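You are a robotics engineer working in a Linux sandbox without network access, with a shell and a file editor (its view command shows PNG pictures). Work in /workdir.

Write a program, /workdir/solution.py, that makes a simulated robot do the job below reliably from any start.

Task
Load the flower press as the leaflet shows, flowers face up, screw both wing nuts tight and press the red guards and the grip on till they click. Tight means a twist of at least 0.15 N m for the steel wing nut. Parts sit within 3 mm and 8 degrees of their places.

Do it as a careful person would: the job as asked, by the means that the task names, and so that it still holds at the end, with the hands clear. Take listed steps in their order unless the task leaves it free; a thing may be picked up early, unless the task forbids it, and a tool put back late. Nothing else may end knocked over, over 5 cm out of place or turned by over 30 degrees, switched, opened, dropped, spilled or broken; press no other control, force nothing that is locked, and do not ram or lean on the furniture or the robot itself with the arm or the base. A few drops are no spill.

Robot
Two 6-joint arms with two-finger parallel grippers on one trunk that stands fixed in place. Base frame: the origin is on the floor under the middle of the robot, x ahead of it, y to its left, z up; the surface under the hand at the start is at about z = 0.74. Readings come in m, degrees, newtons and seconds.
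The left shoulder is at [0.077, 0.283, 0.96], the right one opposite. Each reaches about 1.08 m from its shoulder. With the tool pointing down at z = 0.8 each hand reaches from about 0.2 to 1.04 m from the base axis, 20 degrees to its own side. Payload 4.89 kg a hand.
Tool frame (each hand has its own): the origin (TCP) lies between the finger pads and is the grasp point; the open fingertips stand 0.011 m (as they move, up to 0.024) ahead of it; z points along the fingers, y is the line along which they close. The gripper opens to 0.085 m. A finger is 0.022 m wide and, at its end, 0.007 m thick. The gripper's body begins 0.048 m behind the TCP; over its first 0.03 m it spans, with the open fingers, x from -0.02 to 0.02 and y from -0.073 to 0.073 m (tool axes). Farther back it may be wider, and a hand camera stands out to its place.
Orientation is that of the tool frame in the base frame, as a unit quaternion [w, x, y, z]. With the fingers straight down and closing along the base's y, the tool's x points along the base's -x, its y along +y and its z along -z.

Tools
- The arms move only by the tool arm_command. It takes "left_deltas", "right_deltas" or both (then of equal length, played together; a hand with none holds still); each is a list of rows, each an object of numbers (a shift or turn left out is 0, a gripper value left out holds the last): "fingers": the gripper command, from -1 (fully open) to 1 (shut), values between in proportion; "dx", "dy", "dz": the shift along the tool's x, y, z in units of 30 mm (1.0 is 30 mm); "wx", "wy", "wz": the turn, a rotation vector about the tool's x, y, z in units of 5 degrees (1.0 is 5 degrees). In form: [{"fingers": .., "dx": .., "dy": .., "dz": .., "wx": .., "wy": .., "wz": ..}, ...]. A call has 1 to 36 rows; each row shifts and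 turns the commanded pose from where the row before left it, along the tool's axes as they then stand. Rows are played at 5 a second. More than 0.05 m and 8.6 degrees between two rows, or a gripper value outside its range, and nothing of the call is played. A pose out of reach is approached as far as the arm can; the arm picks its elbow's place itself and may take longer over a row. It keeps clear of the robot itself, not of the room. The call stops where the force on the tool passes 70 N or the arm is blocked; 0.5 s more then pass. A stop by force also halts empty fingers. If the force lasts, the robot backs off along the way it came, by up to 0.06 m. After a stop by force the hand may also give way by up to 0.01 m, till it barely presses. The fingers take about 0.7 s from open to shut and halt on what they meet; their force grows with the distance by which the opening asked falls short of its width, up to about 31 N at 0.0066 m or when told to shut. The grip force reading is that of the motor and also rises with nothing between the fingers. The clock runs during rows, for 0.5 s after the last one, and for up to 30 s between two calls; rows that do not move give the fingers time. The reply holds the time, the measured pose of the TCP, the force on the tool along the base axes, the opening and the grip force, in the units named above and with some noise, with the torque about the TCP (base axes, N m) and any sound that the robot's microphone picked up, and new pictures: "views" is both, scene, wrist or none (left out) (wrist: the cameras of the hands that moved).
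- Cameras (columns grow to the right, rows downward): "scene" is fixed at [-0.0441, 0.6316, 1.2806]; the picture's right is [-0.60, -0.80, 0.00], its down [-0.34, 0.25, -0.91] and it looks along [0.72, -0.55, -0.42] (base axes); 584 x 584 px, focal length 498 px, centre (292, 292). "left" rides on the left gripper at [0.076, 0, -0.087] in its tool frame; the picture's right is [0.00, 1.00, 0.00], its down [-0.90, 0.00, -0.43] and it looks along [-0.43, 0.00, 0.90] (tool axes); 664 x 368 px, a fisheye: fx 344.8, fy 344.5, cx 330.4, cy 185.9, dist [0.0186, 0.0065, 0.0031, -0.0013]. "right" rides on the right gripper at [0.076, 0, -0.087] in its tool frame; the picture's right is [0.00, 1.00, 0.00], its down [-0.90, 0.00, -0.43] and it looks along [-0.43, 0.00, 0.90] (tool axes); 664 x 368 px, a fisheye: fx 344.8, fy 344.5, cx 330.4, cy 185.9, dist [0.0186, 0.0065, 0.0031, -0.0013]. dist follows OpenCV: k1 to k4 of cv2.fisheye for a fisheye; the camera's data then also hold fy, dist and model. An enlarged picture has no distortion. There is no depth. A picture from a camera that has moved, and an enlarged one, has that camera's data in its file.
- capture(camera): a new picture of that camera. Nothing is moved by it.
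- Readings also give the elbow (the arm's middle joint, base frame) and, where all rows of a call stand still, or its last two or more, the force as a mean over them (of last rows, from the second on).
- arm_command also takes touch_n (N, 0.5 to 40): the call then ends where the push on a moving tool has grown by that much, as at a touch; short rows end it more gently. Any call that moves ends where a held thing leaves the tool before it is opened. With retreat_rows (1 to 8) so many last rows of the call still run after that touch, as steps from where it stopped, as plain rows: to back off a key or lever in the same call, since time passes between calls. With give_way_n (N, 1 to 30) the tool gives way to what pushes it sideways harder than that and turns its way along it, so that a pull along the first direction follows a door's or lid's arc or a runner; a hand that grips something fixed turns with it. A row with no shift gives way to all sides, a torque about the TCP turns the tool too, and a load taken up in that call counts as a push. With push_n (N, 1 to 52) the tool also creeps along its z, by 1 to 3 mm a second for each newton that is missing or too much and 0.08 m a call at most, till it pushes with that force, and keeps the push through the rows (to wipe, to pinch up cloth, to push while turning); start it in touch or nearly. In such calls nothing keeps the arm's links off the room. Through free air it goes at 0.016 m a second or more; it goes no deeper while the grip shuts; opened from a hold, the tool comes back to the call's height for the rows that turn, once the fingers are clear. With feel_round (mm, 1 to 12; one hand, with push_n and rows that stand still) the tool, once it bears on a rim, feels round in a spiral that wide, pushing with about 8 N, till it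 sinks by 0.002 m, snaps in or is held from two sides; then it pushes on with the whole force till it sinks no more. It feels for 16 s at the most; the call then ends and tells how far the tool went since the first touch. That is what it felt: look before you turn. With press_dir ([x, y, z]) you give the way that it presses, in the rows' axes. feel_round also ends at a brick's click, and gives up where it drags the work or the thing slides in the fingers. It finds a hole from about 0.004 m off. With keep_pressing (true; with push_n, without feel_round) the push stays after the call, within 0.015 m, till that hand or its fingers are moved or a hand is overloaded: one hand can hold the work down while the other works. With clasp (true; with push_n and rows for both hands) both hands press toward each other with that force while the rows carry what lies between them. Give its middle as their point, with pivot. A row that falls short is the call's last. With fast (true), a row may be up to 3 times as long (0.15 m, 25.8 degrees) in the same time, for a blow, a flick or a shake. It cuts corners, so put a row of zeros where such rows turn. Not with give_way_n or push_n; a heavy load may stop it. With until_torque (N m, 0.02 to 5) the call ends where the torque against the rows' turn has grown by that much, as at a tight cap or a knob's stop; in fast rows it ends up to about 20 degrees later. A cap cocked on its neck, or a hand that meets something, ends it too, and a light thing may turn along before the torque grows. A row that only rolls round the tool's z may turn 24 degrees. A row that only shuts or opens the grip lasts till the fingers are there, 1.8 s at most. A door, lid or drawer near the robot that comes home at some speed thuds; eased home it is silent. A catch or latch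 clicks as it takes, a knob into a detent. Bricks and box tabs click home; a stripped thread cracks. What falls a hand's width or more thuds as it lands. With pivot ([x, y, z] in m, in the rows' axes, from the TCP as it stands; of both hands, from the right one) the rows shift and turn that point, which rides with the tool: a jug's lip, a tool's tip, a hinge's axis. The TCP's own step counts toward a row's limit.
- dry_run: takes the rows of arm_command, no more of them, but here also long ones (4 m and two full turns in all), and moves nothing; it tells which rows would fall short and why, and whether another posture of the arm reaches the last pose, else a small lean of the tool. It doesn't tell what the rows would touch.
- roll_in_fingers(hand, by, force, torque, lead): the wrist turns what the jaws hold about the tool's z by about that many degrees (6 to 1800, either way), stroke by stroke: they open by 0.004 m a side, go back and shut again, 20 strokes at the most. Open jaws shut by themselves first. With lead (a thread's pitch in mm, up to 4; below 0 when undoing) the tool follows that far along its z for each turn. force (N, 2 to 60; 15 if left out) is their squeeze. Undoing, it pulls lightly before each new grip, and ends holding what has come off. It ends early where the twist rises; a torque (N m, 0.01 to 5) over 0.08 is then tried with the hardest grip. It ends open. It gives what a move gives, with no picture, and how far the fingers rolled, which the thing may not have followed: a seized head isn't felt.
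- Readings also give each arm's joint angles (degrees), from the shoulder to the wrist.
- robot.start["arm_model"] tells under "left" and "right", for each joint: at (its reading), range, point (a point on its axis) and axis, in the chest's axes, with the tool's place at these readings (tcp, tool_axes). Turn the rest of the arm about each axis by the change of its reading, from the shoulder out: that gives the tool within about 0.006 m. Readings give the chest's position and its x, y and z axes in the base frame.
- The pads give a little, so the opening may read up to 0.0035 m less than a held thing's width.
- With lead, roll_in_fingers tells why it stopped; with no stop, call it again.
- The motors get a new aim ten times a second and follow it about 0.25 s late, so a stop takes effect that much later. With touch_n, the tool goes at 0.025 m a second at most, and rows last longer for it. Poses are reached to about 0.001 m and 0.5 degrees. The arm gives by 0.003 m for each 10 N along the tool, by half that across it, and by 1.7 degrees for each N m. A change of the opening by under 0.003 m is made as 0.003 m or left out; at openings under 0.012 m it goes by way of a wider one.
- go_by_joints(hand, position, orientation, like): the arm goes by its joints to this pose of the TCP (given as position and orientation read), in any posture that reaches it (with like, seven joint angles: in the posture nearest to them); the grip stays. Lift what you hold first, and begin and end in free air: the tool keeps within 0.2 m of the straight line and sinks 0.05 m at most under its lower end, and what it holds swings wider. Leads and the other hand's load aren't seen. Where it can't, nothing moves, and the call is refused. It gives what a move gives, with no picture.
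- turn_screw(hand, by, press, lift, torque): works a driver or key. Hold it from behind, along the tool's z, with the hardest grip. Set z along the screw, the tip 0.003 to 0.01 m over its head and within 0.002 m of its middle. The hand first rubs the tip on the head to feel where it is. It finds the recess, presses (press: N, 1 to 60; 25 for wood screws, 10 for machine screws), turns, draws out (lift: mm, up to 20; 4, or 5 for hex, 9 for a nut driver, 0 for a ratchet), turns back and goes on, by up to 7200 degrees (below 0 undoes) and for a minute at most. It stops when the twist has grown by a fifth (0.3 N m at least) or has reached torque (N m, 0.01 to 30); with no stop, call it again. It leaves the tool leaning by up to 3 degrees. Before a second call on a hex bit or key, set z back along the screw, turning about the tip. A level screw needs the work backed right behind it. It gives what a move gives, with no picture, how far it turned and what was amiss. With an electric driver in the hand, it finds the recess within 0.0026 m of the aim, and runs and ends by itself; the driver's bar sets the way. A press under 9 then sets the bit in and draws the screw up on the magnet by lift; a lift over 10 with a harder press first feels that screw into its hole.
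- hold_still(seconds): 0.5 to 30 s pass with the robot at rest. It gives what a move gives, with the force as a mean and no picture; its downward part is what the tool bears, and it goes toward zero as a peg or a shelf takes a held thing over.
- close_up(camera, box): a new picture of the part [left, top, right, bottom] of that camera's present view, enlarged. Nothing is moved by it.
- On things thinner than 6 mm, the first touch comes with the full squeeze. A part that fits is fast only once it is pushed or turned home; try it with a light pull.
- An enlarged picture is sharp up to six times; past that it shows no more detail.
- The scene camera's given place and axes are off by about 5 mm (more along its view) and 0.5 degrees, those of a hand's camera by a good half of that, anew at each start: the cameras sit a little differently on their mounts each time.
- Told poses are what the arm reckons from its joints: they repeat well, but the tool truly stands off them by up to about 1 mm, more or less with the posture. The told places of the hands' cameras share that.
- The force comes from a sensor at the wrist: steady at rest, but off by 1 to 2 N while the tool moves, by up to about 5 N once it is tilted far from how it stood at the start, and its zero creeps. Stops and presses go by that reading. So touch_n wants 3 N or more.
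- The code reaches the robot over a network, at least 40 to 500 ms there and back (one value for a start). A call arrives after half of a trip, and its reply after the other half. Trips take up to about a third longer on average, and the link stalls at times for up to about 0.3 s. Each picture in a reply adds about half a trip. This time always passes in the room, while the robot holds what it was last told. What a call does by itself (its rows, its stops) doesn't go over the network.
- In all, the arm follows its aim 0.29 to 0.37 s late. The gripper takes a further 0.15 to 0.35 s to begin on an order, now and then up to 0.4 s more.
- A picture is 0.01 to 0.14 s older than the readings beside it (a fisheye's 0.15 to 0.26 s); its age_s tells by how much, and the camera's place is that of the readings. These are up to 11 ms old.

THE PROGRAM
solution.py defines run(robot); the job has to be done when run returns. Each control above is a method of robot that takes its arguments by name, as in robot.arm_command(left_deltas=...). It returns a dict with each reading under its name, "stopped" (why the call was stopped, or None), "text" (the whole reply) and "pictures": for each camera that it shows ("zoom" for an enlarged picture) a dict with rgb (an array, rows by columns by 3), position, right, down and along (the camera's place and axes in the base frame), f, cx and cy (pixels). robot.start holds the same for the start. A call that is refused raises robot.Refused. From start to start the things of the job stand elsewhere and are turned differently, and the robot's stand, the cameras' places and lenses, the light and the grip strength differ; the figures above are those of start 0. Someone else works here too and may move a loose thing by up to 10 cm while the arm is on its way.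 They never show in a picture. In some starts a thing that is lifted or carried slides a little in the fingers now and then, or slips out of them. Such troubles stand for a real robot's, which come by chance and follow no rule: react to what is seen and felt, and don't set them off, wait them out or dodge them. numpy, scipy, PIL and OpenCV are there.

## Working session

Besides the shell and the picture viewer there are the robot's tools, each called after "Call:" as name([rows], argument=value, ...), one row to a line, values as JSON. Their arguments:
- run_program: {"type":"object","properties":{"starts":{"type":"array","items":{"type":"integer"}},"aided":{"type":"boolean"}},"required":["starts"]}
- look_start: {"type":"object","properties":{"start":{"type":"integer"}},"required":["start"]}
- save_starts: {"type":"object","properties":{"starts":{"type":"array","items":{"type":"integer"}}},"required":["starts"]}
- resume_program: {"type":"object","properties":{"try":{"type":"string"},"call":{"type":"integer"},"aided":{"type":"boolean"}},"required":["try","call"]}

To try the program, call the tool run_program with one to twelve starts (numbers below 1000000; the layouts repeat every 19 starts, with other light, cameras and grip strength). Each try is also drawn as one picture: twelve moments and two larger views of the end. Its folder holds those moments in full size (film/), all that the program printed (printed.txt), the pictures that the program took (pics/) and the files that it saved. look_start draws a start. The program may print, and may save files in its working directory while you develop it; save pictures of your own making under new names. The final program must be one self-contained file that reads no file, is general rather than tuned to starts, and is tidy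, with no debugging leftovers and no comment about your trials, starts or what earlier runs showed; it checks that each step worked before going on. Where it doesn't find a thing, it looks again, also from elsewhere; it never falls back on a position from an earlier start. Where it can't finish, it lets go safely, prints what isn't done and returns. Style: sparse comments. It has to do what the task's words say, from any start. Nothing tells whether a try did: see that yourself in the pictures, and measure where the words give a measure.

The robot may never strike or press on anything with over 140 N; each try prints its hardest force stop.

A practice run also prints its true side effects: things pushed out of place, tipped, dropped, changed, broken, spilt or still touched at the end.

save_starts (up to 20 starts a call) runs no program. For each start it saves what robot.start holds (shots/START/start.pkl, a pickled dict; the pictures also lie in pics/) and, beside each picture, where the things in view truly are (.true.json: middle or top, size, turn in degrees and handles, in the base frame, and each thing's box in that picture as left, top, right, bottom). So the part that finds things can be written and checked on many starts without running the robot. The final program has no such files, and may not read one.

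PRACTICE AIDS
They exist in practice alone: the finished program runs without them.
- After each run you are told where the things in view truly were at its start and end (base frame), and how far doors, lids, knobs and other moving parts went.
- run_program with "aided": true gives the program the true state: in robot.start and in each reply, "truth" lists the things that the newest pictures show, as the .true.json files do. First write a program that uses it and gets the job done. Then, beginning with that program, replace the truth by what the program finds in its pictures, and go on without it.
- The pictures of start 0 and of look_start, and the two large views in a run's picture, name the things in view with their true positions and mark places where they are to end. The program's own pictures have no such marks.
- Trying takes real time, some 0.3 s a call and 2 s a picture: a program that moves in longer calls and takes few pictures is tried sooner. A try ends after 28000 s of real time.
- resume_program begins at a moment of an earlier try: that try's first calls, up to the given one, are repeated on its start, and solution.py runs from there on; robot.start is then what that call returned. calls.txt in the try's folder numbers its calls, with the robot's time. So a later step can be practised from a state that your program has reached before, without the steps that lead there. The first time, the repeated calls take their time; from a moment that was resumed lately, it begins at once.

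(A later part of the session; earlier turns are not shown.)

```bash
cd /workdir; cut -c1-200 runs/039_start11/log.txt | grep -v '~ ' | sed -n 330,345p;  echo; sed -n 1,32p runs/039_start14/log.txt | cut -c1-150 | grep -v '~ '; cut -c1-175 runs/039_start14/log.txt | grep -v '~ ' | grep -v 'until_torque.*w 0.0[0-9]*$' | grep -v '= load\|> put_on\|> load\|= press (' | sed -n 30,400p | sed 's/stopped in row.*//' | head -150
```

```text
1752.2 #760   > take grip(574.9 235.5 753.5 y-19.3 t90.8) q0.65 Move[left c1.9 d7.0 drop0 to(750.5 -17.5 797.3 y19.5 t0.0)]
1765.4 #765   = took grip(16.0 -0.0 32.9 y91.2 t124.5) q0.65 tool (562.4 205.7 771.3 y-109 t34.7) w 0.0277
1765.4 #765   > put_on grip@0,58 Move[left c1.9 d7.0 drop0 to(750.5 -17.5 797.3 y19.5 t0.0)]
1778.5 #774    . l {'touch_n': 4} [743.1  -0.7 834.6] F [2.5, -1.0, 0.6] M [0.1, 0.06, -0.1] w 0.0277 stopped in row 7 (left hand): the force on the tool changed by as much as was asked; the commanded
1783.2 #775    . l {'push_n': 8, 'feel_round': 3} [743.1  -1.  826.3] F [2.2, -0.8, 2.8] M [0.2, 0.19, -0.21] w 0.0277 the left tool went since the first touch: [0.0001, -0.0002, -0.0081] stopped in r
1784.5 #776    = release grip(750.0 -18.4 794.6 y18.5 t0.6) q0.65 rel (-0.2 -0.1 54.7 y14.5 t0.6) tool (743.0 -0.8 825.5 y-69 t57.2)
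1784.5 #776  = load False
1784.5 #776  > load grip@0,58
1793.8 #781    = press (748.8 -17.2 740.0 y4.0 t0.0)
1793.8 #781   = see_part grip(0.4 -0.7 54.8 y16.5 t1.6) q0.70
1793.8 #781  = load True
1793.8 #781  > press_home grip@0,58 0
1802.7 #785    = press (748.8 -17.4 740.9 y4.0 t0.0)
1802.7 #785   = see_part grip(0.4 -0.2 53.8 y-1.5 t1.3) q0.72
1802.7 #785  = press_home True
1802.7 #785  > withdraw

   0.0 #0  > look_around
  23.6 #15   > calibrate left [v0,v1,v2,v3,v4,v5,v6]
  59.6 #31   = cal [ 3.55  0.24  3.81 -0.17 -0.25  0.07]
  84.8 #46   > calibrate right [v15,v16,v17,v18,v19,v20,v21]
 120.7 #62   = cal [-0.46 -0.03  3.53  0.11  0.19  0.03]
 120.7 #62   > search [14] [] False True
 120.7 #62   = things missing {}
 120.7 #62  = things 
      blue(723.4 -339.0 750.8 y1.2 t1.2) q0.92 
      pink(731.3 -404.6 750.7 y-1.8 t1.1) q0.92 
      purple(711.2 -503.6 751.6 y2.1 t0.4) q0.90 
      top(819.1 -182.3 747.8 y165.0 t5.6) q0.86 
      divider(731.0 160.1 750.3 y0.2 t0.5) q0.85 
      yellow(730.0 -270.8 750.5 y-0.3 t0.1) q0.85 
      divider(740.3 76.2 749.7 y-2.3 t0.2) q0.82 
      divider(751.0 393.6 750.2 y164.5 t1.4) q0.81 
      divider(654.4 293.1 749.3 y176.9 t1.4) q0.81 
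      divider(705.0 224.5 750.0 y-0.4 t0.7) q0.79 
      washer(594.6 196.0 739.4 y1.4 t4.5) q0.82 
      nut(574.6 -524.2 747.8 y53.4 t91.1) q0.76 
      washer(597.0 369.6 747.2 y0.1 t2.7) q0.76 
      guard(684.6 -101.9 740.5 y0.1 t2.0) q0.75 
      guard(869.5 173.6 741.8 y0.0 t0.7) q0.75 
      nut(569.9 -460.5 749.1 y2.4 t90.0) q0.74 
      grip(536.6 66.9 754.2 y94.0 t90.2) q0.63 
      base(778.1 -21.8 740.2 y176.4 t0.3) q0.88 missing {}
 120.7 #62  > load divider@0,16
 163.7 #67   = inspect True divider(740.2 76.3 750.3 y-2.3 t0.4) q0.81
 163.7 #67   > take divider(740.2 76.3 750.3 y-2.3 t0.4) q0.81 Move[left c1.0 d2.5 drop2 to(778.0 -21.9 756.2 y-3.6 t0.3)]
 174.7 #72   = took divider(9.0 0.0 21.9 y179.8 t179.8) q0.81 tool (749.2 76.6 772.4 y-3 t0.2) w 0.0448
 191.0 #82    = release divider(777.5 -20.7 758.9 y-3.5 t0.3) q0.81 rel (0.2 -0.8 18.9 y-179.9 t0.3) tool (786.3 -21.7 780.9 y-4 t0.2)
 198.7 #87   = see_part divider(0.3 -0.8 16.4 y180.0 t0.3) q0.67
 211.9 #92   = inspect True pink(731.4 -404.8 750.6 y-1.7 t0.2) q0.90
 211.9 #92   > take pink(731.4 -404.8 750.6 y-1.7 t0.2) q0.90 Move[right c1.1 d2.5 drop2 to(777.7 -21.5 760.5 y-3.5 t0.0)]
 225.2 #98   ! take Trouble('the fingers did not close on the pink')
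 225.2 #98  ! load Trouble('the fingers did not close on the pink')
 225.2 #98  > recover
 233.3 #103   = inspect True pink(731.6 -406.6 750.9 y-1.8 t0.5) q0.87
 233.3 #103   > take pink(731.6 -406.6 750.9 y-1.8 t0.5) q0.87 Move[right c1.4 d2.5 drop2 to(777.7 -21.5 760.5 y-3.5 t0.0)]
 247.3 #109   ! take Trouble('the fingers did not close on the pink')
 247.3 #109  ! load Trouble('the fingers did not close on the pink')
 247.3 #109  > recover
 255.1 #114   = inspect True pink(732.1 -405.1 751.2 y-1.9 t0.6) q0.89
 255.1 #114   > take pink(732.1 -405.1 751.2 y-1.9 t0.6) q0.89 Move[right c1.5 d2.5 drop2 to(777.7 -21.5 760.5 y-3.5 t0.0)]
 266.8 #119   = took pink(-13.9 -0.0 21.6 y179.8 t170.0) q0.89 tool (722.3 -404.3 774.9 y-2 t10.3) w 0.0448
 282.9 #128    = release pink(778.7 -22.1 762.0 y-3.6 t0.2) q0.89 rel (-0.6 -0.2 21.4 y-179.9 t0.2) tool (768.7 -22.1 785.9 y-4 t10.1)
 291.1 #133   = see_part pink(-0.7 -0.2 19.9 y-179.9 t0.3) q0.82
 305.9 #138   = inspect True divider(731.0 159.9 750.8 y0.3 t0.1) q0.83
 305.9 #138   > take divider(731.0 159.9 750.8 y0.3 t0.1) q0.83 Move[left c1.0 d2.5 drop2 to(777.7 -22.5 764.7 y-3.6 t0.0)]
 316.9 #143   = took divider(9.6 -0.0 22.6 y-179.8 t179.7) q0.83 tool (740.5 160.2 773.3 y0 t0.3) w 0.0448
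 335.7 #155    = release divider(777.4 -21.0 764.9 y-3.6 t0.1) q0.83 rel (0.4 -0.4 24.6 y-179.9 t0.1) tool (787.2 -22.2 787.6 y-4 t0.6)
 343.4 #160   = see_part divider(-0.1 -0.1 23.9 y-179.9 t0.7) q0.75
 357.2 #165   = inspect True yellow(729.9 -270.7 751.4 y-0.3 t0.7) q0.87
 357.2 #165   > take yellow(729.9 -270.7 751.4 y-0.3 t0.7) q0.87 Move[right c0.9 d2.5 drop2 to(777.4 -21.3 768.8 y-3.6 t0.0)]
 368.3 #170   = took yellow(11.4 -0.0 21.3 y179.9 t179.9) q0.87 tool (741.2 -272.6 772.5 y-0 t0.6) w 0.0448
 383.4 #179    = release yellow(778.6 -22.3 771.3 y-3.6 t0.2) q0.87 rel (-0.6 0.2 30.1 y-180.0 t0.2) tool (790.2 -23.8 792.8 y-3 t0.8)
 391.3 #184   = see_part yellow(-0.3 -0.3 27.6 y-179.7 t0.2) q0.78
 405.2 #189   = inspect True divider(654.4 293.0 749.5 y176.9 t1.4) q0.81
 405.2 #189   > take divider(654.4 293.0 749.5 y176.9 t1.4) q0.81 Move[left c1.0 d2.5 drop2 to(777.8 -22.4 772.7 y176.4 t0.0)]
 416.4 #194   = took divider(8.4 -0.0 22.6 y-0.2 t179.7) q0.81 tool (662.2 292.6 772.3 y-3 t1.2) w 0.0448
 432.2 #203    = release divider(776.8 -21.0 774.9 y176.3 t0.2) q0.81 rel (1.0 -0.4 34.5 y-0.1 t0.2) tool (785.3 -22.1 797.3 y-4 t0.6)
 439.9 #208   = see_part divider(0.9 0.3 31.5 y-0.2 t0.3) q0.68
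 455.4 #214   = inspect True blue(723.2 -339.1 751.5 y1.2 t0.6) q0.88
 455.4 #214   > take blue(723.2 -339.1 751.5 y1.2 t0.6) q0.88 Move[right c0.9 d2.5 drop2 to(777.8 -21.4 776.8 y-3.6 t0.0)]
 466.6 #219   = took blue(10.2 -0.0 21.5 y179.9 t179.7) q0.88 tool (733.6 -340.2 772.8 y1 t0.7) w 0.0451
 484.3 #230    = release blue(776.6 -22.0 779.0 y-3.5 t0.1) q0.88 rel (1.1 -0.1 37.8 y-179.8 t0.1) tool (787.4 -23.4 800.8 y-3 t0.4)
 492.2 #235   = see_part blue(1.3 -0.2 35.5 y-179.8 t0.2) q0.83
 506.2 #240   = inspect True divider(704.8 224.4 750.5 y-0.3 t0.2) q0.83
 506.2 #240   > take divider(704.8 224.4 750.5 y-0.3 t0.2) q0.83 Move[left c1.0 d7.0 drop7 to(777.5 -22.3 780.5 y-3.6 t0.0)]
 517.1 #245   = took divider(29.7 -0.0 16.9 y180.0 t179.8) q0.83 tool (734.7 225.5 767.2 y-0 t0.3) w 0.0451
 531.6 #254    = release divider(777.1 -21.4 787.7 y-3.6 t0.1) q0.83 rel (0.3 0.2 46.9 y-179.9 t0.1) tool (807.2 -23.8 804.9 y-5 t0.3)
 539.3 #259   = see_part divider(-0.1 -0.2 39.2 y179.7 t1.1) q0.71
 552.4 #264   = inspect True purple(711.1 -503.8 750.8 y2.2 t0.1) q0.91
 552.4 #264   > take purple(711.1 -503.8 750.8 y2.2 t0.1) q0.91 Move[right c0.6 d7.0 drop7 to(777.5 -21.3 784.7 y-3.6 t0.0)]
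 563.9 #269   = took purple(9.3 -0.0 15.3 y-180.0 t179.8) q0.91 tool (720.4 -503.3 766.5 y2 t0.2) w 0.0448
 580.3 #279    = release purple(778.0 -22.3 794.7 y-3.3 t0.1) q0.91 rel (-0.3 0.0 53.5 y-179.8 t0.1) tool (787.5 -23.6 810.0 y-3 t0.3)
 588.2 #284   = see_part purple(0.0 -0.1 43.4 y-179.9 t0.1) q0.79
 601.5 #289   = inspect True divider(750.8 393.5 750.4 y164.5 t0.4) q0.82
 601.5 #289   > take divider(750.8 393.5 750.4 y164.5 t0.4) q0.82 Move[left c1.0 d2.5 drop2 to(777.9 -22.3 788.6 y176.4 t0.0)]
 613.0 #294   = took divider(10.7 0.0 22.1 y-0.2 t179.9) q0.82 tool (761.3 391.0 772.7 y-16 t0.3) w 0.0448
 629.2 #304    = release divider(777.3 -21.8 791.4 y176.7 t0.2) q0.82 rel (0.2 0.6 50.8 y-0.0 t0.2) tool (787.7 -23.0 813.6 y-3 t0.3)
 636.9 #309   = see_part divider(-1.1 1.0 47.1 y0.3 t0.3) q0.77
 651.2 #314   = inspect True top(819.7 -182.2 747.2 y165.0 t4.7) q0.81
 651.2 #314   > take top(819.7 -182.2 747.2 y165.0 t4.7) q0.81 Move[right c0.5 d6.0 drop1 to(777.6 -21.4 792.4 y176.4 t0.0)]
 661.8 #319   = took top(-9.4 -0.0 21.9 y0.1 t179.8) q0.81 tool (812.7 -180.3 769.7 y-15 t4.6) w 0.0481
 674.9 #327    = release top(777.8 -21.9 793.0 y176.4 t0.2) q0.81 rel (-0.0 0.1 52.2 y0.0 t0.2) tool (767.5 -22.2 821.2 y-3 t2.9)
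 682.8 #332   = see_part top(0.3 -0.4 50.4 y0.2 t1.4) q0.73
 697.6 #337   = inspect True washer(594.5 195.9 740.8 y1.5 t1.9) q0.80
 697.6 #337   > take washer(594.5 195.9 740.8 y1.5 t1.9) q0.80 Move[left c0.7 d2.4 drop1 to(838.4 -26.2 805.1 y-3.6 t0.0)]
 710.2 #343   ! take Trouble('the fingers did not close on the washer')
 710.2 #343  ! load Trouble('the fingers did not close on the washer')
 710.2 #343  > recover
 719.2 #348   = inspect True washer(594.2 189.5 740.6 y1.5 t2.6) q0.79
 719.2 #348   > take washer(594.2 189.5 740.6 y1.5 t2.6) q0.79 Move[left c1.5 d1.5 drop0 to(838.4 -26.2 805.1 y41.4 t0.0)]
 733.4 #354   ! take Trouble('the fingers did not close on the washer')
 733.4 #354  ! load Trouble('the fingers did not close on the washer')
 733.4 #354  > recover
 743.8 #359   = inspect True washer(596.6 369.4 748.8 y-0.0 t0.6) q0.79
 743.8 #359   > take washer(596.6 369.4 748.8 y-0.0 t0.6) q0.79 Move[left c0.7 d2.7 drop2 to(838.4 -26.2 805.1 y-33.6 t0.0)]
 756.6 #365   ! take Trouble('the fingers did not close on the washer')
 756.6 #365  ! load Trouble('the fingers did not close on the washer')
 756.6 #365  > recover
 765.8 #370   = inspect True washer(596.8 373.6 749.0 y-0.3 t2.8) q0.79
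 765.8 #370   > take washer(596.8 373.6 749.0 y-0.3 t2.8) q0.79 Move[left c0.7 d3.3 drop2 to(838.4 -26.2 805.1 y-63.6 t0.0)]
 777.6 #376   ! take Trouble('the fingers did not close on the washer')
 777.6 #376  ! load Trouble('the fingers did not close on the washer')
 777.6 #376  > recover
 787.7 #381   = inspect False washer(604.2 366.2 758.9 y79.5 t86.1) q0.49
 787.7 #381   > look_for_lost
 809.3 #389    > search [v120,v121,v122,v123] [14]
 819.0 #393     = inspect True washer(606.6 365.6 746.2 y2.0 t28.7) q0.82
 819.0 #393    = things missing {}
 828.9 #397   = inspect True washer(589.1 185.4 740.7 y1.2 t0.6) q0.76
 828.9 #397   > take washer(589.1 185.4 740.7 y1.2 t0.6) q0.76 Move[left c0.7 d2.6 drop2 to(838.4 -26.2 805.1 y-3.6 t0.0)]
 839.5 #402   = took washer(3.6 -0.0 26.8 y163.1 t170.2) q0.76 tool (588.4 187.4 767.8 y-15 t10.3) w 0.0227
 853.8 #411    = release washer(837.5 -25.2 806.0 y-3.5 t0.1) q0.76 rel (-60.0 -0.4 65.1 y-180.0 t0.1) tool (836.2 -25.0 833.0 y-20 t9.9)
 860.9 #416   = see_part washer(-60.6 -1.0 63.3 y177.0 t0.4) q0.68
 869.9 #420   = inspect True washer(606.5 365.6 745.9 y2.1 t29.3) q0.81
 869.9 #420   > take washer(606.5 365.6 745.9 y2.1 t29.3) q0.81 Move[left c1.3 d3.3 drop2 to(716.5 -18.4 803.6 y-18.7 t0.0)]
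 880.6 #425   = took washer(1.9 0.0 25.1 y179.5 t169.9) q0.81 tool (616.9 366.5 769.2 y1 t18.9) w 0.0232
 890.9 #432    . l {'touch_n': 4} [715.5 -17.3 865.8] F [0.4, 0.0, 1.1] M [0.06, 0.18, -0.02] w 0.0232 
 895.5 #433    . l {'push_n': 8, 'feel_round': 3} [715.5 -17.8 829.8] F [0.4, 0.0, 2.1] M [0.03, 0.1, -0.01] w 0.0232 the left tool went since the first touch: [-0.0001, -0.00
 898.6 #435    = release washer(717.9 -17.7 807.1 y-18.8 t0.2) q0.81 rel (60.9 -0.3 66.7 y164.8 t0.2) tool (716.1 -17.3 832.2 y-19 t9.9)
 906.3 #440   = see_part washer(60.4 -0.2 64.5 y162.4 t2.5) q0.66
 920.1 #445   = inspect True nut(569.8 -460.8 748.6 y3.0 t86.7) q0.63
 920.1 #445   = detour Move[right c2.1 d6.5 drop3 to(595.1 -247.4 740.0 y-90.0 t0.0)]
 920.1 #445   > take nut(569.8 -460.8 748.6 y3.0 t86.7) q0.63 Move[right c2.1 d6.5 drop3 to(595.1 -247.4 740.0 y-90.0 t0.0)]
 930.1 #450   = took nut(-5.8 -0.0 28.3 y-89.8 t128.6) q0.63 tool (571.0 -484.3 768.3 y94 t35.7) w 0.0367
 930.1 #450   > set_down right 
 931.1 #451    . r {} [ 570.6 -482.6  802.4] F [2.1, 1.0, -0.6] M [-0.05, 0.28, 0.2] w 0.0 
 931.1 #451   ! set_down Trouble('the nut slipped out')
 931.1 #451  ! load Trouble('the nut slipped out')
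 931.1 #451  > recover
 932.7 #452   > look_for_lost
 956.2 #461    > search [v143,v144,v145,v146] [14]
 965.5 #465     = inspect True nut(580.6 -456.2 747.7 y62.3 t86.5) q0.68
 965.5 #465    = things missing {}
 974.6 #469   = inspect True nut(580.5 -455.9 748.3 y62.0 t89.1) q0.70
 974.6 #469   = detour Move[right c2.1 d6.5 drop4 to(604.2 -242.6 740.0 y90.0 t0.0)]
 974.6 #469   > take nut(580.5 -455.9 748.3 y62.0 t89.1) q0.70 Move[right c2.1 d6.5 drop4 to(604.2 -242.6 740.0 y90.0 t0.0)]
 985.5 #474   = took nut(2.2 -0.0 27.7 y89.8 t135.8) q0.70 tool (599.8 -465.7 766.3 y-27 t45.0) w 0.0381
 985.5 #474   > set_down right 
 993.5 #477    . r {'touch_n': 4} [ 586.  -240.7  764. ] F [-1.7, 2.3, 1.0] M [-0.18, -0.16, -0.17] w 0.0381 
 996.0 #479    = release nut(604.2 -241.8 742.7 y90.0 t0.3) q0.70 rel (160.5 230.5 1.7 y-86.5 t0.3) tool (586.1 -241.8 763.7 y0 t45.9)
 996.0 #479   = set_down nut(604.2 -241.8 742.7 y90.0 t0.3) q0.70
1004.7 #484   = inspect True nut(605.0 -241.8 741.5 y89.8 t0.6) q0.65
1004.7 #484   > take nut(605.0 -241.8 741.5 y89.8 t0.6) q0.65 Move[right c0.4 d6.5 drop0 to(839.3 -25.2 817.0 y131.5 t0.0)]
1015.7 #489   = took nut(-0.8 0.0 30.2 y89.9 t179.3) q0.65 tool (604.3 -241.3 771.8 y-0 t0.5) w 0.0381
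1017.8 #490    . r {} [ 687.2 -162.7  840. ] F [-0.1, 0.7, 0.2] M [-0.05, -0.03, 0.04] w 0.0 
1017.8 #490   ! put_on Trouble('the nut slipped out')
1017.8 #490  ! load Trouble('the nut slipped out')
1017.8 #490  > recover
1027.7 #496   = see_part None
1027.7 #496   > look_for_lost
1048.5 #504    > search [v158,v159,v160,v161] [14,50,95]
1061.3 #508     = inspect True nut(618.3 -200.1 750.9 y-58.9 t117.4) q0.77
1061.3 #508    = things missing {}
1070.4 #512   = inspect True nut(618.4 -200.1 751.3 y-58.3 t118.7) q0.74
1070.4 #512   = detour Move[right c0.9 d4.1 drop2 to(615.8 -130.0 747.0 y-50.0 t90.0)]
1070.4 #512   > take nut(618.4 -200.1 751.3 y-58.3 t118.7) q0.74 Move[right c0.9 d4.1 drop2 to(615.8 -130.0 747.0 y-50.0 t90.0)]
1082.0 #517   = took nut(-11.5 -0.1 12.9 y-89.6 t61.3) q0.74 tool (608.6 -206.6 764.1 y32 t2.0) w 0.0381
1082.0 #517   > set_down right 
1088.3 #520    . r {'touch_n': 4} [ 612.4 -131.1  765.3] F [1.0, 0.9, 3.3] M [0.07, -0.05, 0.04] w 0.0381 
1090.8 #522    = release nut(615.2 -130.3 748.8 y-49.5 t90.0) q0.74 rel (156.7 117.7 7.8 y133.9 t90.0) tool (612.4 -133.0 765.7 y41 t30.3)
1090.8 #522   = set_down nut(615.2 -130.3 748.8 y-49.5 t90.0) q0.74
1099.1 #527   = inspect True nut(610.2 -134.6 750.2 y-50.1 t108.7) q0.67
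1099.1 #527   = detour Move[right c1.4 d3.9 drop1 to(642.0 -128.1 747.0 y-50.0 t90.0)]
1099.1 #527   > take nut(610.2 -134.6 750.2 y-50.1 t108.7) q0.67 Move[right c1.4 d3.9 drop1 to(642.0 -128.1 747.0 y-50.0 t90.0)]
1110.9 #532   = took nut(-13.1 -0.0 15.1 y-89.7 t71.5) q0.67 tool (599.8 -142.1 765.1 y41 t4.5) w 0.0381
1110.9 #532   > set_down right 
1117.0 #535    . r {'touch_n': 4} [ 639.7 -128.9  766. ] F [0.6, 0.7, 3.5] M [0.1, -0.09, 0.05] w 0.0381 
1119.5 #537    = release nut(641.8 -128.1 746.3 y-49.7 t90.0) q0.67 rel (130.3 113.9 5.4 y133.7 t90.0) tool (639.9 -130.7 766.8 y40 t33.1)
1119.5 #537   = set_down nut(641.8 -128.1 746.3 y-49.7 t90.0) q0.67
1127.7 #542   = inspect True nut(637.3 -133.5 750.1 y-52.4 t113.7) q0.74
1127.7 #542   = detour Move[right c1.2 d4.8 drop2 to(595.4 -127.2 747.0 y-50.0 t90.0)]
1127.7 #542   > take nut(637.3 -133.5 750.1 y-52.4 t113.7) q0.74 Move[right c1.2 d4.8 drop2 to(595.4 -127.2 747.0 y-50.0 t90.0)]
1139.2 #547   = took nut(-11.3 -0.1 13.5 y-89.7 t65.9) q0.74 tool (628.5 -139.9 763.6 y39 t0.3) w 0.0381
1139.2 #547   > set_down right 
1145.5 #550    . r {'touch_n': 4} [ 592.3 -128.1  765.3] F [0.8, 0.5, 3.3] M [0.1, -0.07, 0.05] w 0.0381 
1148.0 #552    = release nut(595.1 -126.9 748.7 y-49.7 t89.8) q0.74 rel (177.0 115.5 7.8 y133.8 t89.8) tool (592.3 -129.7 765.6 y40 t29.7)
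```

```bash
cd /workdir; cut -c1-175 runs/039_start14/log.txt | grep -v '~ ' | grep -v 'until_torque.*w 0.0[0-9]*$' | grep -v '= load\|> put_on\|> load\|> set_down\|= set_down\|= detour\|> recover\|! load' | awk '$1>1148' | sed 's/stopped in row.*//' | head -120; grep -A14 '> take pink' runs/039_start14/log.txt | cut -c1-200 | head -8
```

```text
      blue(723.4 -339.0 750.8 y1.2 t1.2) q0.92 
      pink(731.3 -404.6 750.7 y-1.8 t1.1) q0.92 
      purple(711.2 -503.6 751.6 y2.1 t0.4) q0.90 
      top(819.1 -182.3 747.8 y165.0 t5.6) q0.86 
      divider(731.0 160.1 750.3 y0.2 t0.5) q0.85 
      yellow(730.0 -270.8 750.5 y-0.3 t0.1) q0.85 
      divider(740.3 76.2 749.7 y-2.3 t0.2) q0.82 
      divider(751.0 393.6 750.2 y164.5 t1.4) q0.81 
      divider(654.4 293.1 749.3 y176.9 t1.4) q0.81 
      divider(705.0 224.5 750.0 y-0.4 t0.7) q0.79 
      washer(594.6 196.0 739.4 y1.4 t4.5) q0.82 
      nut(574.6 -524.2 747.8 y53.4 t91.1) q0.76 
      washer(597.0 369.6 747.2 y0.1 t2.7) q0.76 
      guard(684.6 -101.9 740.5 y0.1 t2.0) q0.75 
      guard(869.5 173.6 741.8 y0.0 t0.7) q0.75 
      nut(569.9 -460.5 749.1 y2.4 t90.0) q0.74 
      grip(536.6 66.9 754.2 y94.0 t90.2) q0.63 
      base(778.1 -21.8 740.2 y176.4 t0.3) q0.88 missing {}
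1156.2 #557   = inspect True nut(590.1 -131.7 750.8 y-48.2 t107.1) q0.61
1156.2 #557   > take nut(590.1 -131.7 750.8 y-48.2 t107.1) q0.61 Move[right c1.5 d3.2 drop0 to(631.8 -126.5 747.0 y-50.0 t90.0)]
1167.8 #562    . r {} [ 583.  -140.1  769.8] F [0.9, -1.2, 3.5] M [-0.06, 0.03, 0.05] w 0.014 
1169.1 #563   ! take Trouble('the fingers did not close on the nut')
1177.2 #568   = inspect True nut(583.9 -138.6 748.8 y-115.1 t101.6) q0.59
1177.2 #568   > take nut(583.9 -138.6 748.8 y-115.1 t101.6) q0.59 Move[right c1.5 d3.4 drop0 to(613.0 -125.6 747.0 y-50.0 t90.0)]
1187.4 #573   = took nut(-12.9 -0.0 16.8 y-89.9 t78.6) q0.59 tool (572.9 -131.7 765.2 y-25 t5.3) w 0.0381
1193.1 #576    . r {'touch_n': 4} [ 608.5 -127.4  774.8] F [0.9, 0.8, 2.8] M [0.06, -0.04, 0.03] w 0.0 
1193.1 #576   ! set_down Trouble('the nut slipped out')
1194.7 #577   > look_for_lost
1214.9 #586    > search [v183,v184,v185,v186] [14]
1226.6 #590     = inspect True nut(599.3 -138.8 750.1 y-41.9 t115.4) q0.71
1226.6 #590    = things missing {}
1235.8 #594   = inspect True nut(599.1 -138.9 751.3 y-42.1 t117.8) q0.79
1235.8 #594   > take nut(599.1 -138.9 751.3 y-42.1 t117.8) q0.79 Move[right c1.5 d5.2 drop0 to(636.9 -130.3 747.0 y-50.0 t90.0)]
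1248.0 #599   = took nut(-12.8 -0.1 15.8 y-89.4 t72.0) q0.79 tool (588.1 -149.4 764.7 y48 t9.8) w 0.0381
1254.5 #602    . r {'touch_n': 4} [ 630.8 -133.1  766.5] F [0.3, 1.2, 2.0] M [-0.09, -0.05, 0.08] w 0.0381 
1257.0 #604    = release nut(636.1 -129.6 747.5 y-49.5 t90.0) q0.79 rel (135.8 115.7 6.5 y133.9 t90.0) tool (630.7 -134.8 766.7 y41 t17.0)
1264.9 #609   = inspect True nut(635.6 -129.8 748.1 y-48.9 t88.4) q0.71
1264.9 #609   > take nut(635.6 -129.8 748.1 y-48.9 t88.4) q0.71 Move[right c2.2 d6.5 drop3 to(639.5 -110.8 740.0 y-120.0 t0.0)]
1277.1 #614   = took nut(-5.7 -0.1 27.5 y-89.6 t126.6) q0.71 tool (619.2 -143.7 767.5 y41 t35.8) w 0.0381
1285.5 #617    . r {'touch_n': 4} [ 654.6 -118.3  763.3] F [3.3, 0.1, 3.8] M [-0.21, -0.01, 0.24] w 0.0375 
1288.0 #619    = release nut(639.0 -110.1 742.9 y-119.5 t0.3) q0.71 rel (134.2 96.1 1.9 y63.9 t0.3) tool (654.9 -119.3 763.7 y-27 t52.7)
1297.8 #624   = inspect True nut(638.1 -110.1 741.3 y-118.9 t5.0) q0.60
1297.8 #624   > take nut(638.1 -110.1 741.3 y-118.9 t5.0) q0.60 Move[right c0.7 d6.5 drop0 to(839.6 -26.0 816.9 y131.5 t0.0)]
1311.9 #629   = took nut(1.5 0.0 29.9 y90.8 t176.1) q0.60 tool (635.6 -112.4 771.2 y150 t3.3) w 0.0381
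1327.5 #638    . r {'touch_n': 3} [839.8 -24.3 846. ] F [-0.9, 1.1, 1.1] M [-0.13, -0.24, 0.03] w 0.0381 
1333.3 #639    . r {'push_n': 4} [839.7 -24.8 845.1] F [0.2, 1.9, 3.4] M [-0.22, 0.09, 0.04] w 0.0381
1334.6 #640    = release nut(839.9 -25.9 815.6 y-49.0 t0.1) q0.60 rel (-61.8 -0.3 74.3 y134.6 t0.1) tool (839.3 -26.1 843.7 y-138 t1.7)
1345.9 #645    = press (779.8 -20.7 740.9 y176.7 t0.0)
1345.9 #645   = see_part nut(-61.1 0.7 73.7 y-44.4 t1.0) q0.69
1345.9 #645  > tighten nut@-61,76 0
1587.2 #718   . r {'until_torque': 0.25} [838.9 -23.1 837.4] F [-1.7, -0.1, -0.1] M [-0.17, 0.07, 0.35] w 0.0192 
1588.3 #719   . r {} [839.7 -22.5 838. ] F [-1.4, 1.3, 0.1] M [-0.11, -0.12, -0.02] w 0.0213 
1589.5 #720   . r {'until_torque': 0.25} [839.7 -23.5 837.9] F [-1.0, 0.9, -0.2] M [-0.17, -0.17, 0.09] w 0.0205 
1590.8 #721   . r {'until_torque': 0.25} [839.8 -24.1 837.7] F [0.0, 1.3, 0.1] M [-0.25, -0.05, 0.08] w 0.0213 
1591.9 #722   . r {'until_torque': 0.25} [840.1 -24.4 837.7] F [0.5, 1.2, 0.9] M [-0.16, -0.07, 0.09] w 0.0216 
1593.1 #723   . r {'until_torque': 0.25} [840.1 -24.6 837.7] F [1.5, 1.4, 0.2] M [-0.28, -0.03, 0.08] w 0.0224 
1594.2 #724   . r {'until_torque': 0.25} [840.1 -24.9 837.6] F [-0.2, 2.0, 0.6] M [-0.21, -0.02, 0.07] w 0.0224 
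1595.5 #725   . r {'until_torque': 0.25} [840.5 -25.8 837.5] F [-1.4, 2.2, 1.2] M [-0.3, -0.13, 0.04] w 0.0232 
1597.9 #726   . r {'until_torque': 0.25} [838.7 -26.5 837.2] F [1.5, 1.6, -0.3] M [-0.1, 0.1, -0.02] w 0.0259 
1775.3 #785    = press (741.8 -26.4 741.1 y163.5 t0.0)
1775.3 #785   = see_part nut(-61.2 -0.3 68.0 y117.6 t1.3) q0.59
1775.3 #785  = tighten False
1775.3 #785  > tighten nut@-61,76 1
1784.2 #789    = press (741.9 -26.1 741.4 y163.6 t0.0)
1784.2 #789   = see_part nut(-61.1 0.3 68.1 y117.5 t0.9) q0.61
1810.3 #800   . r {'until_torque': 0.25} [798.9 -42.7 837.7] F [-1.4, -1.1, 1.0] M [-0.05, -0.03, 0.44] w 0.0197 
1854.0 #820    = press (742.5 -24.3 741.1 y158.9 t0.0)
1854.0 #820   = see_part nut(-60.9 -0.1 68.9 y117.6 t0.7) q0.63
1854.0 #820  = tighten True
1867.9 #826   = inspect True nut(574.9 -524.8 748.0 y55.1 t81.6) q0.68
1867.9 #826   > take nut(574.9 -524.8 748.0 y55.1 t81.6) q0.68 Move[right c2.4 d6.5 drop2 to(601.0 -266.1 740.0 y90.0 t0.0)]
1879.1 #831   = took nut(1.8 -0.0 28.8 y89.8 t143.6) q0.68 tool (590.9 -539.3 767.0 y-35 t45.3) w 0.0375
1887.1 #834    . r {'touch_n': 4} [ 583.2 -264.8  764.4] F [-1.8, 2.8, 1.4] M [-0.22, -0.18, -0.26] w 0.0375 
1889.6 #836    = release nut(601.0 -266.5 742.2 y89.7 t0.3) q0.68 rel (44.8 276.9 1.0 y-69.2 t0.3) tool (583.2 -266.0 764.4 y-0 t43.0)
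1898.0 #841   = inspect True nut(603.4 -265.9 741.5 y85.5 t0.4) q0.65
1898.0 #841   > take nut(603.4 -265.9 741.5 y85.5 t0.4) q0.65 Move[right c0.1 d6.5 drop0 to(685.6 -2.4 817.1 y143.9 t0.0)]
1908.4 #846   = took nut(-0.1 -0.0 29.5 y90.0 t179.8) q0.65 tool (603.4 -266.8 771.1 y-5 t0.4) w 0.0381
1922.7 #855    . r {'touch_n': 3} [687.9  -1.8 844.7] F [1.3, 0.9, 1.5] M [-0.07, 0.08, 0.02] w 0.0375 
1928.4 #856    . r {'push_n': 4} [684.9  -1.5 844.3] F [-0.4, 2.9, 3.9] M [-0.53, -0.22, 0.0] w 0.0375
1929.8 #857    = release nut(686.1 -3.6 816.2 y-36.1 t0.3) q0.65 rel (60.6 0.8 74.6 y165.0 t0.3) tool (684.8 -3.4 842.9 y-128 t1.9)
1940.8 #862    = press (743.0 -25.4 741.4 y158.7 t0.0)
1940.8 #862   = see_part nut(61.1 -0.8 74.1 y-17.0 t1.3) q0.72
1940.8 #862  > tighten nut@61,76 0
2165.8 #930   . l {'until_torque': 0.25} [685.6  -0.9 838.7] F [0.4, 0.3, 1.1] M [0.08, 0.02, 0.06] w 0.0157 
2185.7 #943   . l {'until_torque': 0.25} [685.7  -0.7 838.4] F [0.1, 0.7, 0.8] M [-0.04, -0.03, -0.03] w 0.0149 
2187.6 #944   . l {'until_torque': 0.25} [685.8  -0.4 838.5] F [-0.9, -1.3, 1.6] M [0.03, -0.02, -0.03] w 0.0149 
2189.1 #945   . l {'until_torque': 0.25} [686.5   0.5 838.6] F [-0.6, -0.8, 1.1] M [0.01, -0.03, -0.02] w 0.0149 
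2190.4 #946   . l {'until_torque': 0.25} [686.9   0.9 838.6] F [-0.4, -0.8, 2.2] M [-0.03, -0.01, -0.01] w 0.0149 
2213.2 #958   . l {'until_torque': 0.25} [684.5  -0.2 838.2] F [-2.0, 0.8, 0.8] M [0.03, 0.05, -0.03] w 0.0149 
2215.5 #959   . l {'until_torque': 0.25} [686.1   1.6 838.1] F [0.1, 0.7, 1.0] M [0.07, -0.01, 0.09] w 0.0165 
2218.2 #961   . l {'until_torque': 0.25} [687.    2.3 838.5] F [2.5, 1.6, 1.0] M [0.06, -0.03, 0.32] w 0.0192 
2219.2 #962   . l {} [686.3   1.9 838.3] F [0.0, 0.1, 1.4] M [-0.04, 0.01, -0.01] w 0.0273 
2220.3 #963   . l {'until_torque': 0.25} [686.8   2.4 837.8] F [0.6, -1.0, 1.1] M [0.09, 0.05, 0.11] w 0.0197 
2222.6 #964   . l {} [686.8   2.7 837.9] F [-0.1, -0.1, 2.1] M [-0.01, 0.08, 0.01] w 0.02 
2223.6 #965   . l {'until_torque': 0.25} [687.    3.  837.4] F [0.3, -0.5, 0.9] M [0.1, 0.08, 0.1] w 0.0197 
2298.2 #1003    = press (744.2 -21.1 741.1 y148.2 t0.0)
2298.2 #1003   = see_part nut(60.2 -1.1 68.9 y126.0 t3.4) q0.56
2298.2 #1003  = tighten True
2307.9 #1007   = inspect True guard(684.5 -102.2 741.6 y-0.1 t1.2) q0.71
2307.9 #1007   > take guard(684.5 -102.2 741.6 y-0.1 t1.2) q0.71 Move[right c0.5 d5.0 drop0 to(796.1 -53.3 835.6 y-1.8 t0.0)]
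2318.7 #1012   = took guard(-0.6 -0.0 28.2 y-165.2 t179.1) q0.71 tool (683.5 -101.1 769.7 y15 t0.4) w 0.0135
2330.0 #1021    . r {'touch_n': 4} [795.2 -52.8 868.5] F [1.0, 0.8, 0.9] M [-0.08, 0.16, -0.02] w 0.014 
2347.7 #1022    . r {'push_n': 8, 'feel_round': 3} [796.5 -52.5 863.1] F [-3.2, 1.4, 8.4] M [-0.1, 0.2, -0.02] w 0.014 the right tool went since the first touch: [0.0011, 0.00
2349.5 #1023    = release guard(796.8 -53.3 834.2 y-2.9 t0.4) q0.71 rel (-61.8 -0.3 93.0 y-150.7 t0.4) tool (796.4 -54.1 862.8 y12 t0.9)
2360.5 #1030    = press (744.3 -21.3 742.4 y147.6 t0.0)
2360.5 #1030   = see_part guard(-61.4 -0.5 91.9 y-154.9 t0.2) q0.75
2360.5 #1030  > press_home guard@-61,94 0
2368.8 #1033   . r {'touch_n': 4} [795.7 -52.6 873.7] F [-0.3, 1.3, 2.3] M [-0.13, -0.01, -0.02] w 0.0 
2370.7 #1034   . r {'push_n': 12} [796.1 -52.4 873.4] F [-2.2, 0.5, 10.9] M [-0.16, 0.04, -0.02] w 0.0
2372.7 #1035   . r {'push_n': 22} [796.6 -52.1 873. ] F [-3.9, 0.2, 22.0] M [-0.23, 0.07, -0.01] w 0.0
2374.6 #1036   . r {'push_n': 32} [796.4 -52.  872. ] F [-4.2, 0.8, 31.9] M [-0.15, 0.1, 0.0] w 0.0 heard: snap
2386.8 #1044    = press (744.5 -21.4 742.8 y148.1 t0.0)
2386.8 #1044   = see_part guard(-60.9 -0.1 91.0 y-1.0 t0.3) q0.75
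2386.8 #1044  = press_home True
2402.4 #1050   = inspect True guard(869.1 173.4 741.2 y0.0 t0.4) q0.69
2402.4 #1050   > take guard(869.1 173.4 741.2 y0.0 t0.4) q0.69 Move[left c0.6 d5.0 drop0 to(692.7 10.9 837.3 y-1.9 t0.0)]
2413.1 #1055   = took guard(0.4 0.0 28.2 y164.9 t179.7) q0.69 tool (869.4 173.0 769.2 y-15 t0.4) w 0.0135
2424.8 #1063    = release guard(693.4 12.3 834.3 y-2.4 t0.3) q0.69 rel (61.1 -0.0 91.7 y-150.2 t0.3) tool (693.3 11.9 861.3 y-17 t0.5)
2432.4 #1068    = press (745.1 -20.5 742.3 y147.8 t0.0)
2432.4 #1068   = see_part guard(61.6 -0.5 92.0 y-152.3 t1.3) q0.68
 211.9 #92   > take pink(731.4 -404.8 750.6 y-1.7 t0.2) q0.90 Move[right c1.1 d2.5 drop2 to(777.7 -21.5 760.5 y-3.5 t0.0)]
 217.1 #95    ~ take fit [v39] q0.98 d [0.15 0.31 0.6 ] rot [-0.2  0.2 -0. ]
 225.2 #98   ! take Trouble('the fingers did not close on the pink')
 225.2 #98  ! load Trouble('the fingers did not close on the pink')
 225.2 #98  > recover
 225.2 #98  > load pink@0,20
 233.3 #103    ~ examine best_of [v40,v41] q0.87 d [ 0.16 -1.8   0.36] rot [ 0.3  0.1 -0. ]
 233.3 #103   = inspect True pink(731.6 -406.6 750.9 y-1.8 t0.5) q0.87
```

```bash
cd /workdir; awk '$1>1345 && $1<1860' runs/039_start14/log.txt | grep -v '^      [a-z]' | cut -c1-260 | sed 's/the commanded pose.*//; s/{.until_torque.: 0.25}/UT/' | awk '$1<1385 || $1>1560' | head -60; ls runs/039_start14 runs/039_start14/film; sed -n 714,730p runs/039_start14/calls.txt | cut -c1-200
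```

```text
1345.9 #645     ~ fit_press fit [v202,v203] q0.80 d [ 1.67  1.59 -0.39] rot [0.  0.  0.3]
1345.9 #645    = press (779.8 -20.7 740.9 y176.7 t0.0)
1345.9 #645    ~ see_part best_of [v202,v203] q0.69 d [ 0.05 -0.52 -2.32] rot [-0.9  0.2  0.6]
1345.9 #645   = see_part nut(-61.1 0.7 73.7 y-44.4 t1.0) q0.69
1345.9 #645  = load True
1345.9 #645  > tighten nut@-61,76 0
1366.6 #652   ~ fit_press fit [v204] q0.90 d [-0.96 -0.27 -0.55] rot [ 0.   0.  -0.1]
1383.6 #658   . r UT [840.  -22.8 837.8] F [-0.1, 0.8, 0.4] M [-0.12, -0.06, 0.02] w 0.0184
1384.5 #659   . r UT [840.  -22.8 837.8] F [0.2, 0.9, 0.7] M [-0.12, 0.02, 0.01] w 0.0184
1575.1 #713   . r UT [840.3 -22.8 837.3] F [-0.5, 0.2, 0.7] M [-0.08, -0.06, 0.04] w 0.0184
1576.0 #714   . r UT [840.3 -22.8 837.3] F [-0.2, 0.2, 0.9] M [-0.09, -0.02, 0.03] w 0.0181
1587.2 #718   . r UT [838.9 -23.1 837.4] F [-1.7, -0.1, -0.1] M [-0.17, 0.07, 0.35] w 0.0192 stopped in row 10 (right hand): the torque grew by the amount asked; 
1588.3 #719   . r {} [839.7 -22.5 838. ] F [-1.4, 1.3, 0.1] M [-0.11, -0.12, -0.02] w 0.0213 stopped in row 4 (right hand): the held thing left the tool; 
1589.5 #720   . r UT [839.7 -23.5 837.9] F [-1.0, 0.9, -0.2] M [-0.17, -0.17, 0.09] w 0.0205 stopped in row 3 (right hand): the torque grew by the amount asked; 
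1590.8 #721   . r UT [839.8 -24.1 837.7] F [0.0, 1.3, 0.1] M [-0.25, -0.05, 0.08] w 0.0213 stopped in row 3 (right hand): the torque grew by the amount asked; 
1591.9 #722   . r UT [840.1 -24.4 837.7] F [0.5, 1.2, 0.9] M [-0.16, -0.07, 0.09] w 0.0216 stopped in row 3 (right hand): the torque grew by the amount asked; 
1593.1 #723   . r UT [840.1 -24.6 837.7] F [1.5, 1.4, 0.2] M [-0.28, -0.03, 0.08] w 0.0224 stopped in row 3 (right hand): the torque grew by the amount asked; 
1594.2 #724   . r UT [840.1 -24.9 837.6] F [-0.2, 2.0, 0.6] M [-0.21, -0.02, 0.07] w 0.0224 stopped in row 3 (right hand): the torque grew by the amount asked; 
1595.5 #725   . r UT [840.5 -25.8 837.5] F [-1.4, 2.2, 1.2] M [-0.3, -0.13, 0.04] w 0.0232 stopped in row 3 (right hand): the torque grew by the amount asked; 
1597.9 #726   . r UT [838.7 -26.5 837.2] F [1.5, 1.6, -0.3] M [-0.1, 0.1, -0.02] w 0.0259 stopped in row 6 (right hand): the held thing left the tool; 
1602.2 #727   . r UT [835.4 -22.3 837.5] F [-0.5, 1.9, 0.8] M [-0.22, -0.11, -0.02] w 0.0175
1618.9 #731   . r UT [839.2 -21.4 837.5] F [-0.2, 1.3, 0.5] M [-0.14, -0.06, -0.02] w 0.0175
1620.0 #732   . r UT [839.2 -21.5 837.5] F [-0.1, 2.1, 0.4] M [-0.25, -0.03, -0.02] w 0.0175
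1637.0 #736   . r UT [839.3 -21.8 837.1] F [-0.6, 0.6, 0.9] M [-0.04, -0.13, 0.01] w 0.0175
1637.9 #737   . r UT [839.2 -21.8 837.2] F [-1.0, 0.4, 0.8] M [-0.02, -0.17, 0.01] w 0.0175
1654.5 #741   . r UT [839.3 -21.9 837.3] F [0.6, 1.2, -0.2] M [-0.12, 0.06, 0.0] w 0.0175
1655.5 #742   . r UT [839.3 -21.9 837.4] F [1.0, 1.2, 0.4] M [-0.12, 0.12, -0.01] w 0.0175
1672.2 #746   . r UT [839.8 -21.5 837.5] F [-0.2, 1.2, 0.3] M [-0.12, -0.04, 0.0] w 0.0181
1673.1 #747   . r UT [839.8 -21.5 837.6] F [-0.6, 1.2, 0.5] M [-0.11, -0.12, -0.01] w 0.0181
1689.5 #751   . r UT [839.2 -21.7 837.7] F [0.4, 1.2, 0.1] M [-0.12, 0.03, 0.01] w 0.0181
1690.5 #752   . r UT [839.2 -21.7 837.7] F [0.5, 1.1, 0.1] M [-0.12, 0.05, 0.01] w 0.0181
1706.7 #756   . r UT [839.3 -21.8 837.3] F [1.0, 0.6, 1.4] M [-0.03, 0.13, 0.01] w 0.0181
1707.6 #757   . r UT [839.3 -21.8 837.4] F [1.0, 0.8, 1.0] M [-0.05, 0.13, 0.01] w 0.0181
1723.8 #761   . r UT [839.2 -21.9 837.5] F [-0.5, 1.3, 0.2] M [-0.13, -0.09, 0.0] w 0.0181
1724.8 #762   . r UT [839.2 -21.9 837.5] F [-0.2, 1.5, 0.6] M [-0.15, -0.05, -0.02] w 0.0181
1752.8 #775     ~ fit_press fit [v205,v206] q0.20 d [-0.35 -1.21  0.01] rot [0.  0.  0.2]
1765.7 #781     ~ find_press best_of [v207,v208,v209] q0.71 d [ 0.8  -1.28  0.7 ] rot [ 0.   0.  -1.3]
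1775.3 #785     ~ fit_press fit [v210,v211] q0.65 d [-0.8   0.04  0.37] rot [-0.  -0.  -0.2]
1775.3 #785    = press (741.8 -26.4 741.1 y163.5 t0.0)
1775.3 #785    ~ see_part best_of [v205,v206] q0.59 d [ 0.54  0.87 -0.56] rot [  1.2   0.9 117.6]
1775.3 #785   = see_part nut(-61.2 -0.3 68.0 y117.6 t1.3) q0.59
1775.3 #785  = tighten False
1775.3 #785  > tighten nut@-61,76 1
1784.2 #789     ~ fit_press fit [v212,v213] q0.75 d [0.06 0.2  0.31] rot [ 0.  -0.   0.1]
1784.2 #789    = press (741.9 -26.1 741.4 y163.6 t0.0)
1784.2 #789    ~ see_part best_of [v212,v213] q0.61 d [-0.3  -0.44  0.05] rot [-0.6 -0.8 -0.1]
1784.2 #789   = see_part nut(-61.1 0.3 68.1 y117.5 t0.9) q0.61
1798.3 #794   ~ fit_press fit [v214] q0.65 d [-0.46 -0.45 -0.45] rot [ 0.  -0.  -0.3]
1810.3 #800   . r UT [798.9 -42.7 837.7] F [-1.4, -1.1, 1.0] M [-0.05, -0.03, 0.44] w 0.0197 stopped in row 12 (right hand): the torque grew by the amount asked; 
1828.9 #810     ~ fit_press fit [v215,v216] q0.35 d [0.13 0.01 0.36] rot [-0.   0.  -1.9]
1844.2 #816     ~ find_press best_of [v217,v218,v219] q0.72 d [ 0.04 -1.22  0.44] rot [ 0.   0.  -0.1]
1854.0 #820     ~ fit_press fit [v220,v221] q0.74 d [-0.46 -0.01  0.69] rot [-0.  -0.  -0.1]
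1854.0 #820    = press (742.5 -24.3 741.1 y158.9 t0.0)
1854.0 #820    ~ see_part best_of [v215,v216] q0.63 d [-0.12  0.52  0.25] rot [ -0.7   0.3 117.6]
1854.0 #820   = see_part nut(-60.9 -0.1 68.9 y117.6 t0.7) q0.63
1854.0 #820  = tighten True
1854.0 #820  > load nut@61,76
runs/039_start14:
calls.txt
film
film.png
fits.pkl
log.pkl
log.txt
pics
printed.txt
solution.py

runs/039_start14/film:
00_0s.png
01_56s.png
02_117s.png
03_229s.png
04_362s.png
05_562s.png
06_912s.png
07_1128s.png
08_1386s.png
09_1708s.png
10_2103s.png
11_2518s.png
714 1576.0 s arm_command
715 1577.5 s arm_command
716 1583.1 s arm_command
717 1584.7 s arm_command
718 1587.2 s arm_command
719 1588.3 s arm_command
720 1589.5 s arm_command
721 1590.8 s arm_command
722 1591.9 s arm_command
723 1593.1 s arm_command
724 1594.2 s arm_command
725 1595.5 s arm_command
726 1597.9 s arm_command
727 1602.2 s arm_command
728 1603.8 s arm_command
729 1609.3 s arm_command
730 1610.9 s arm_command
```

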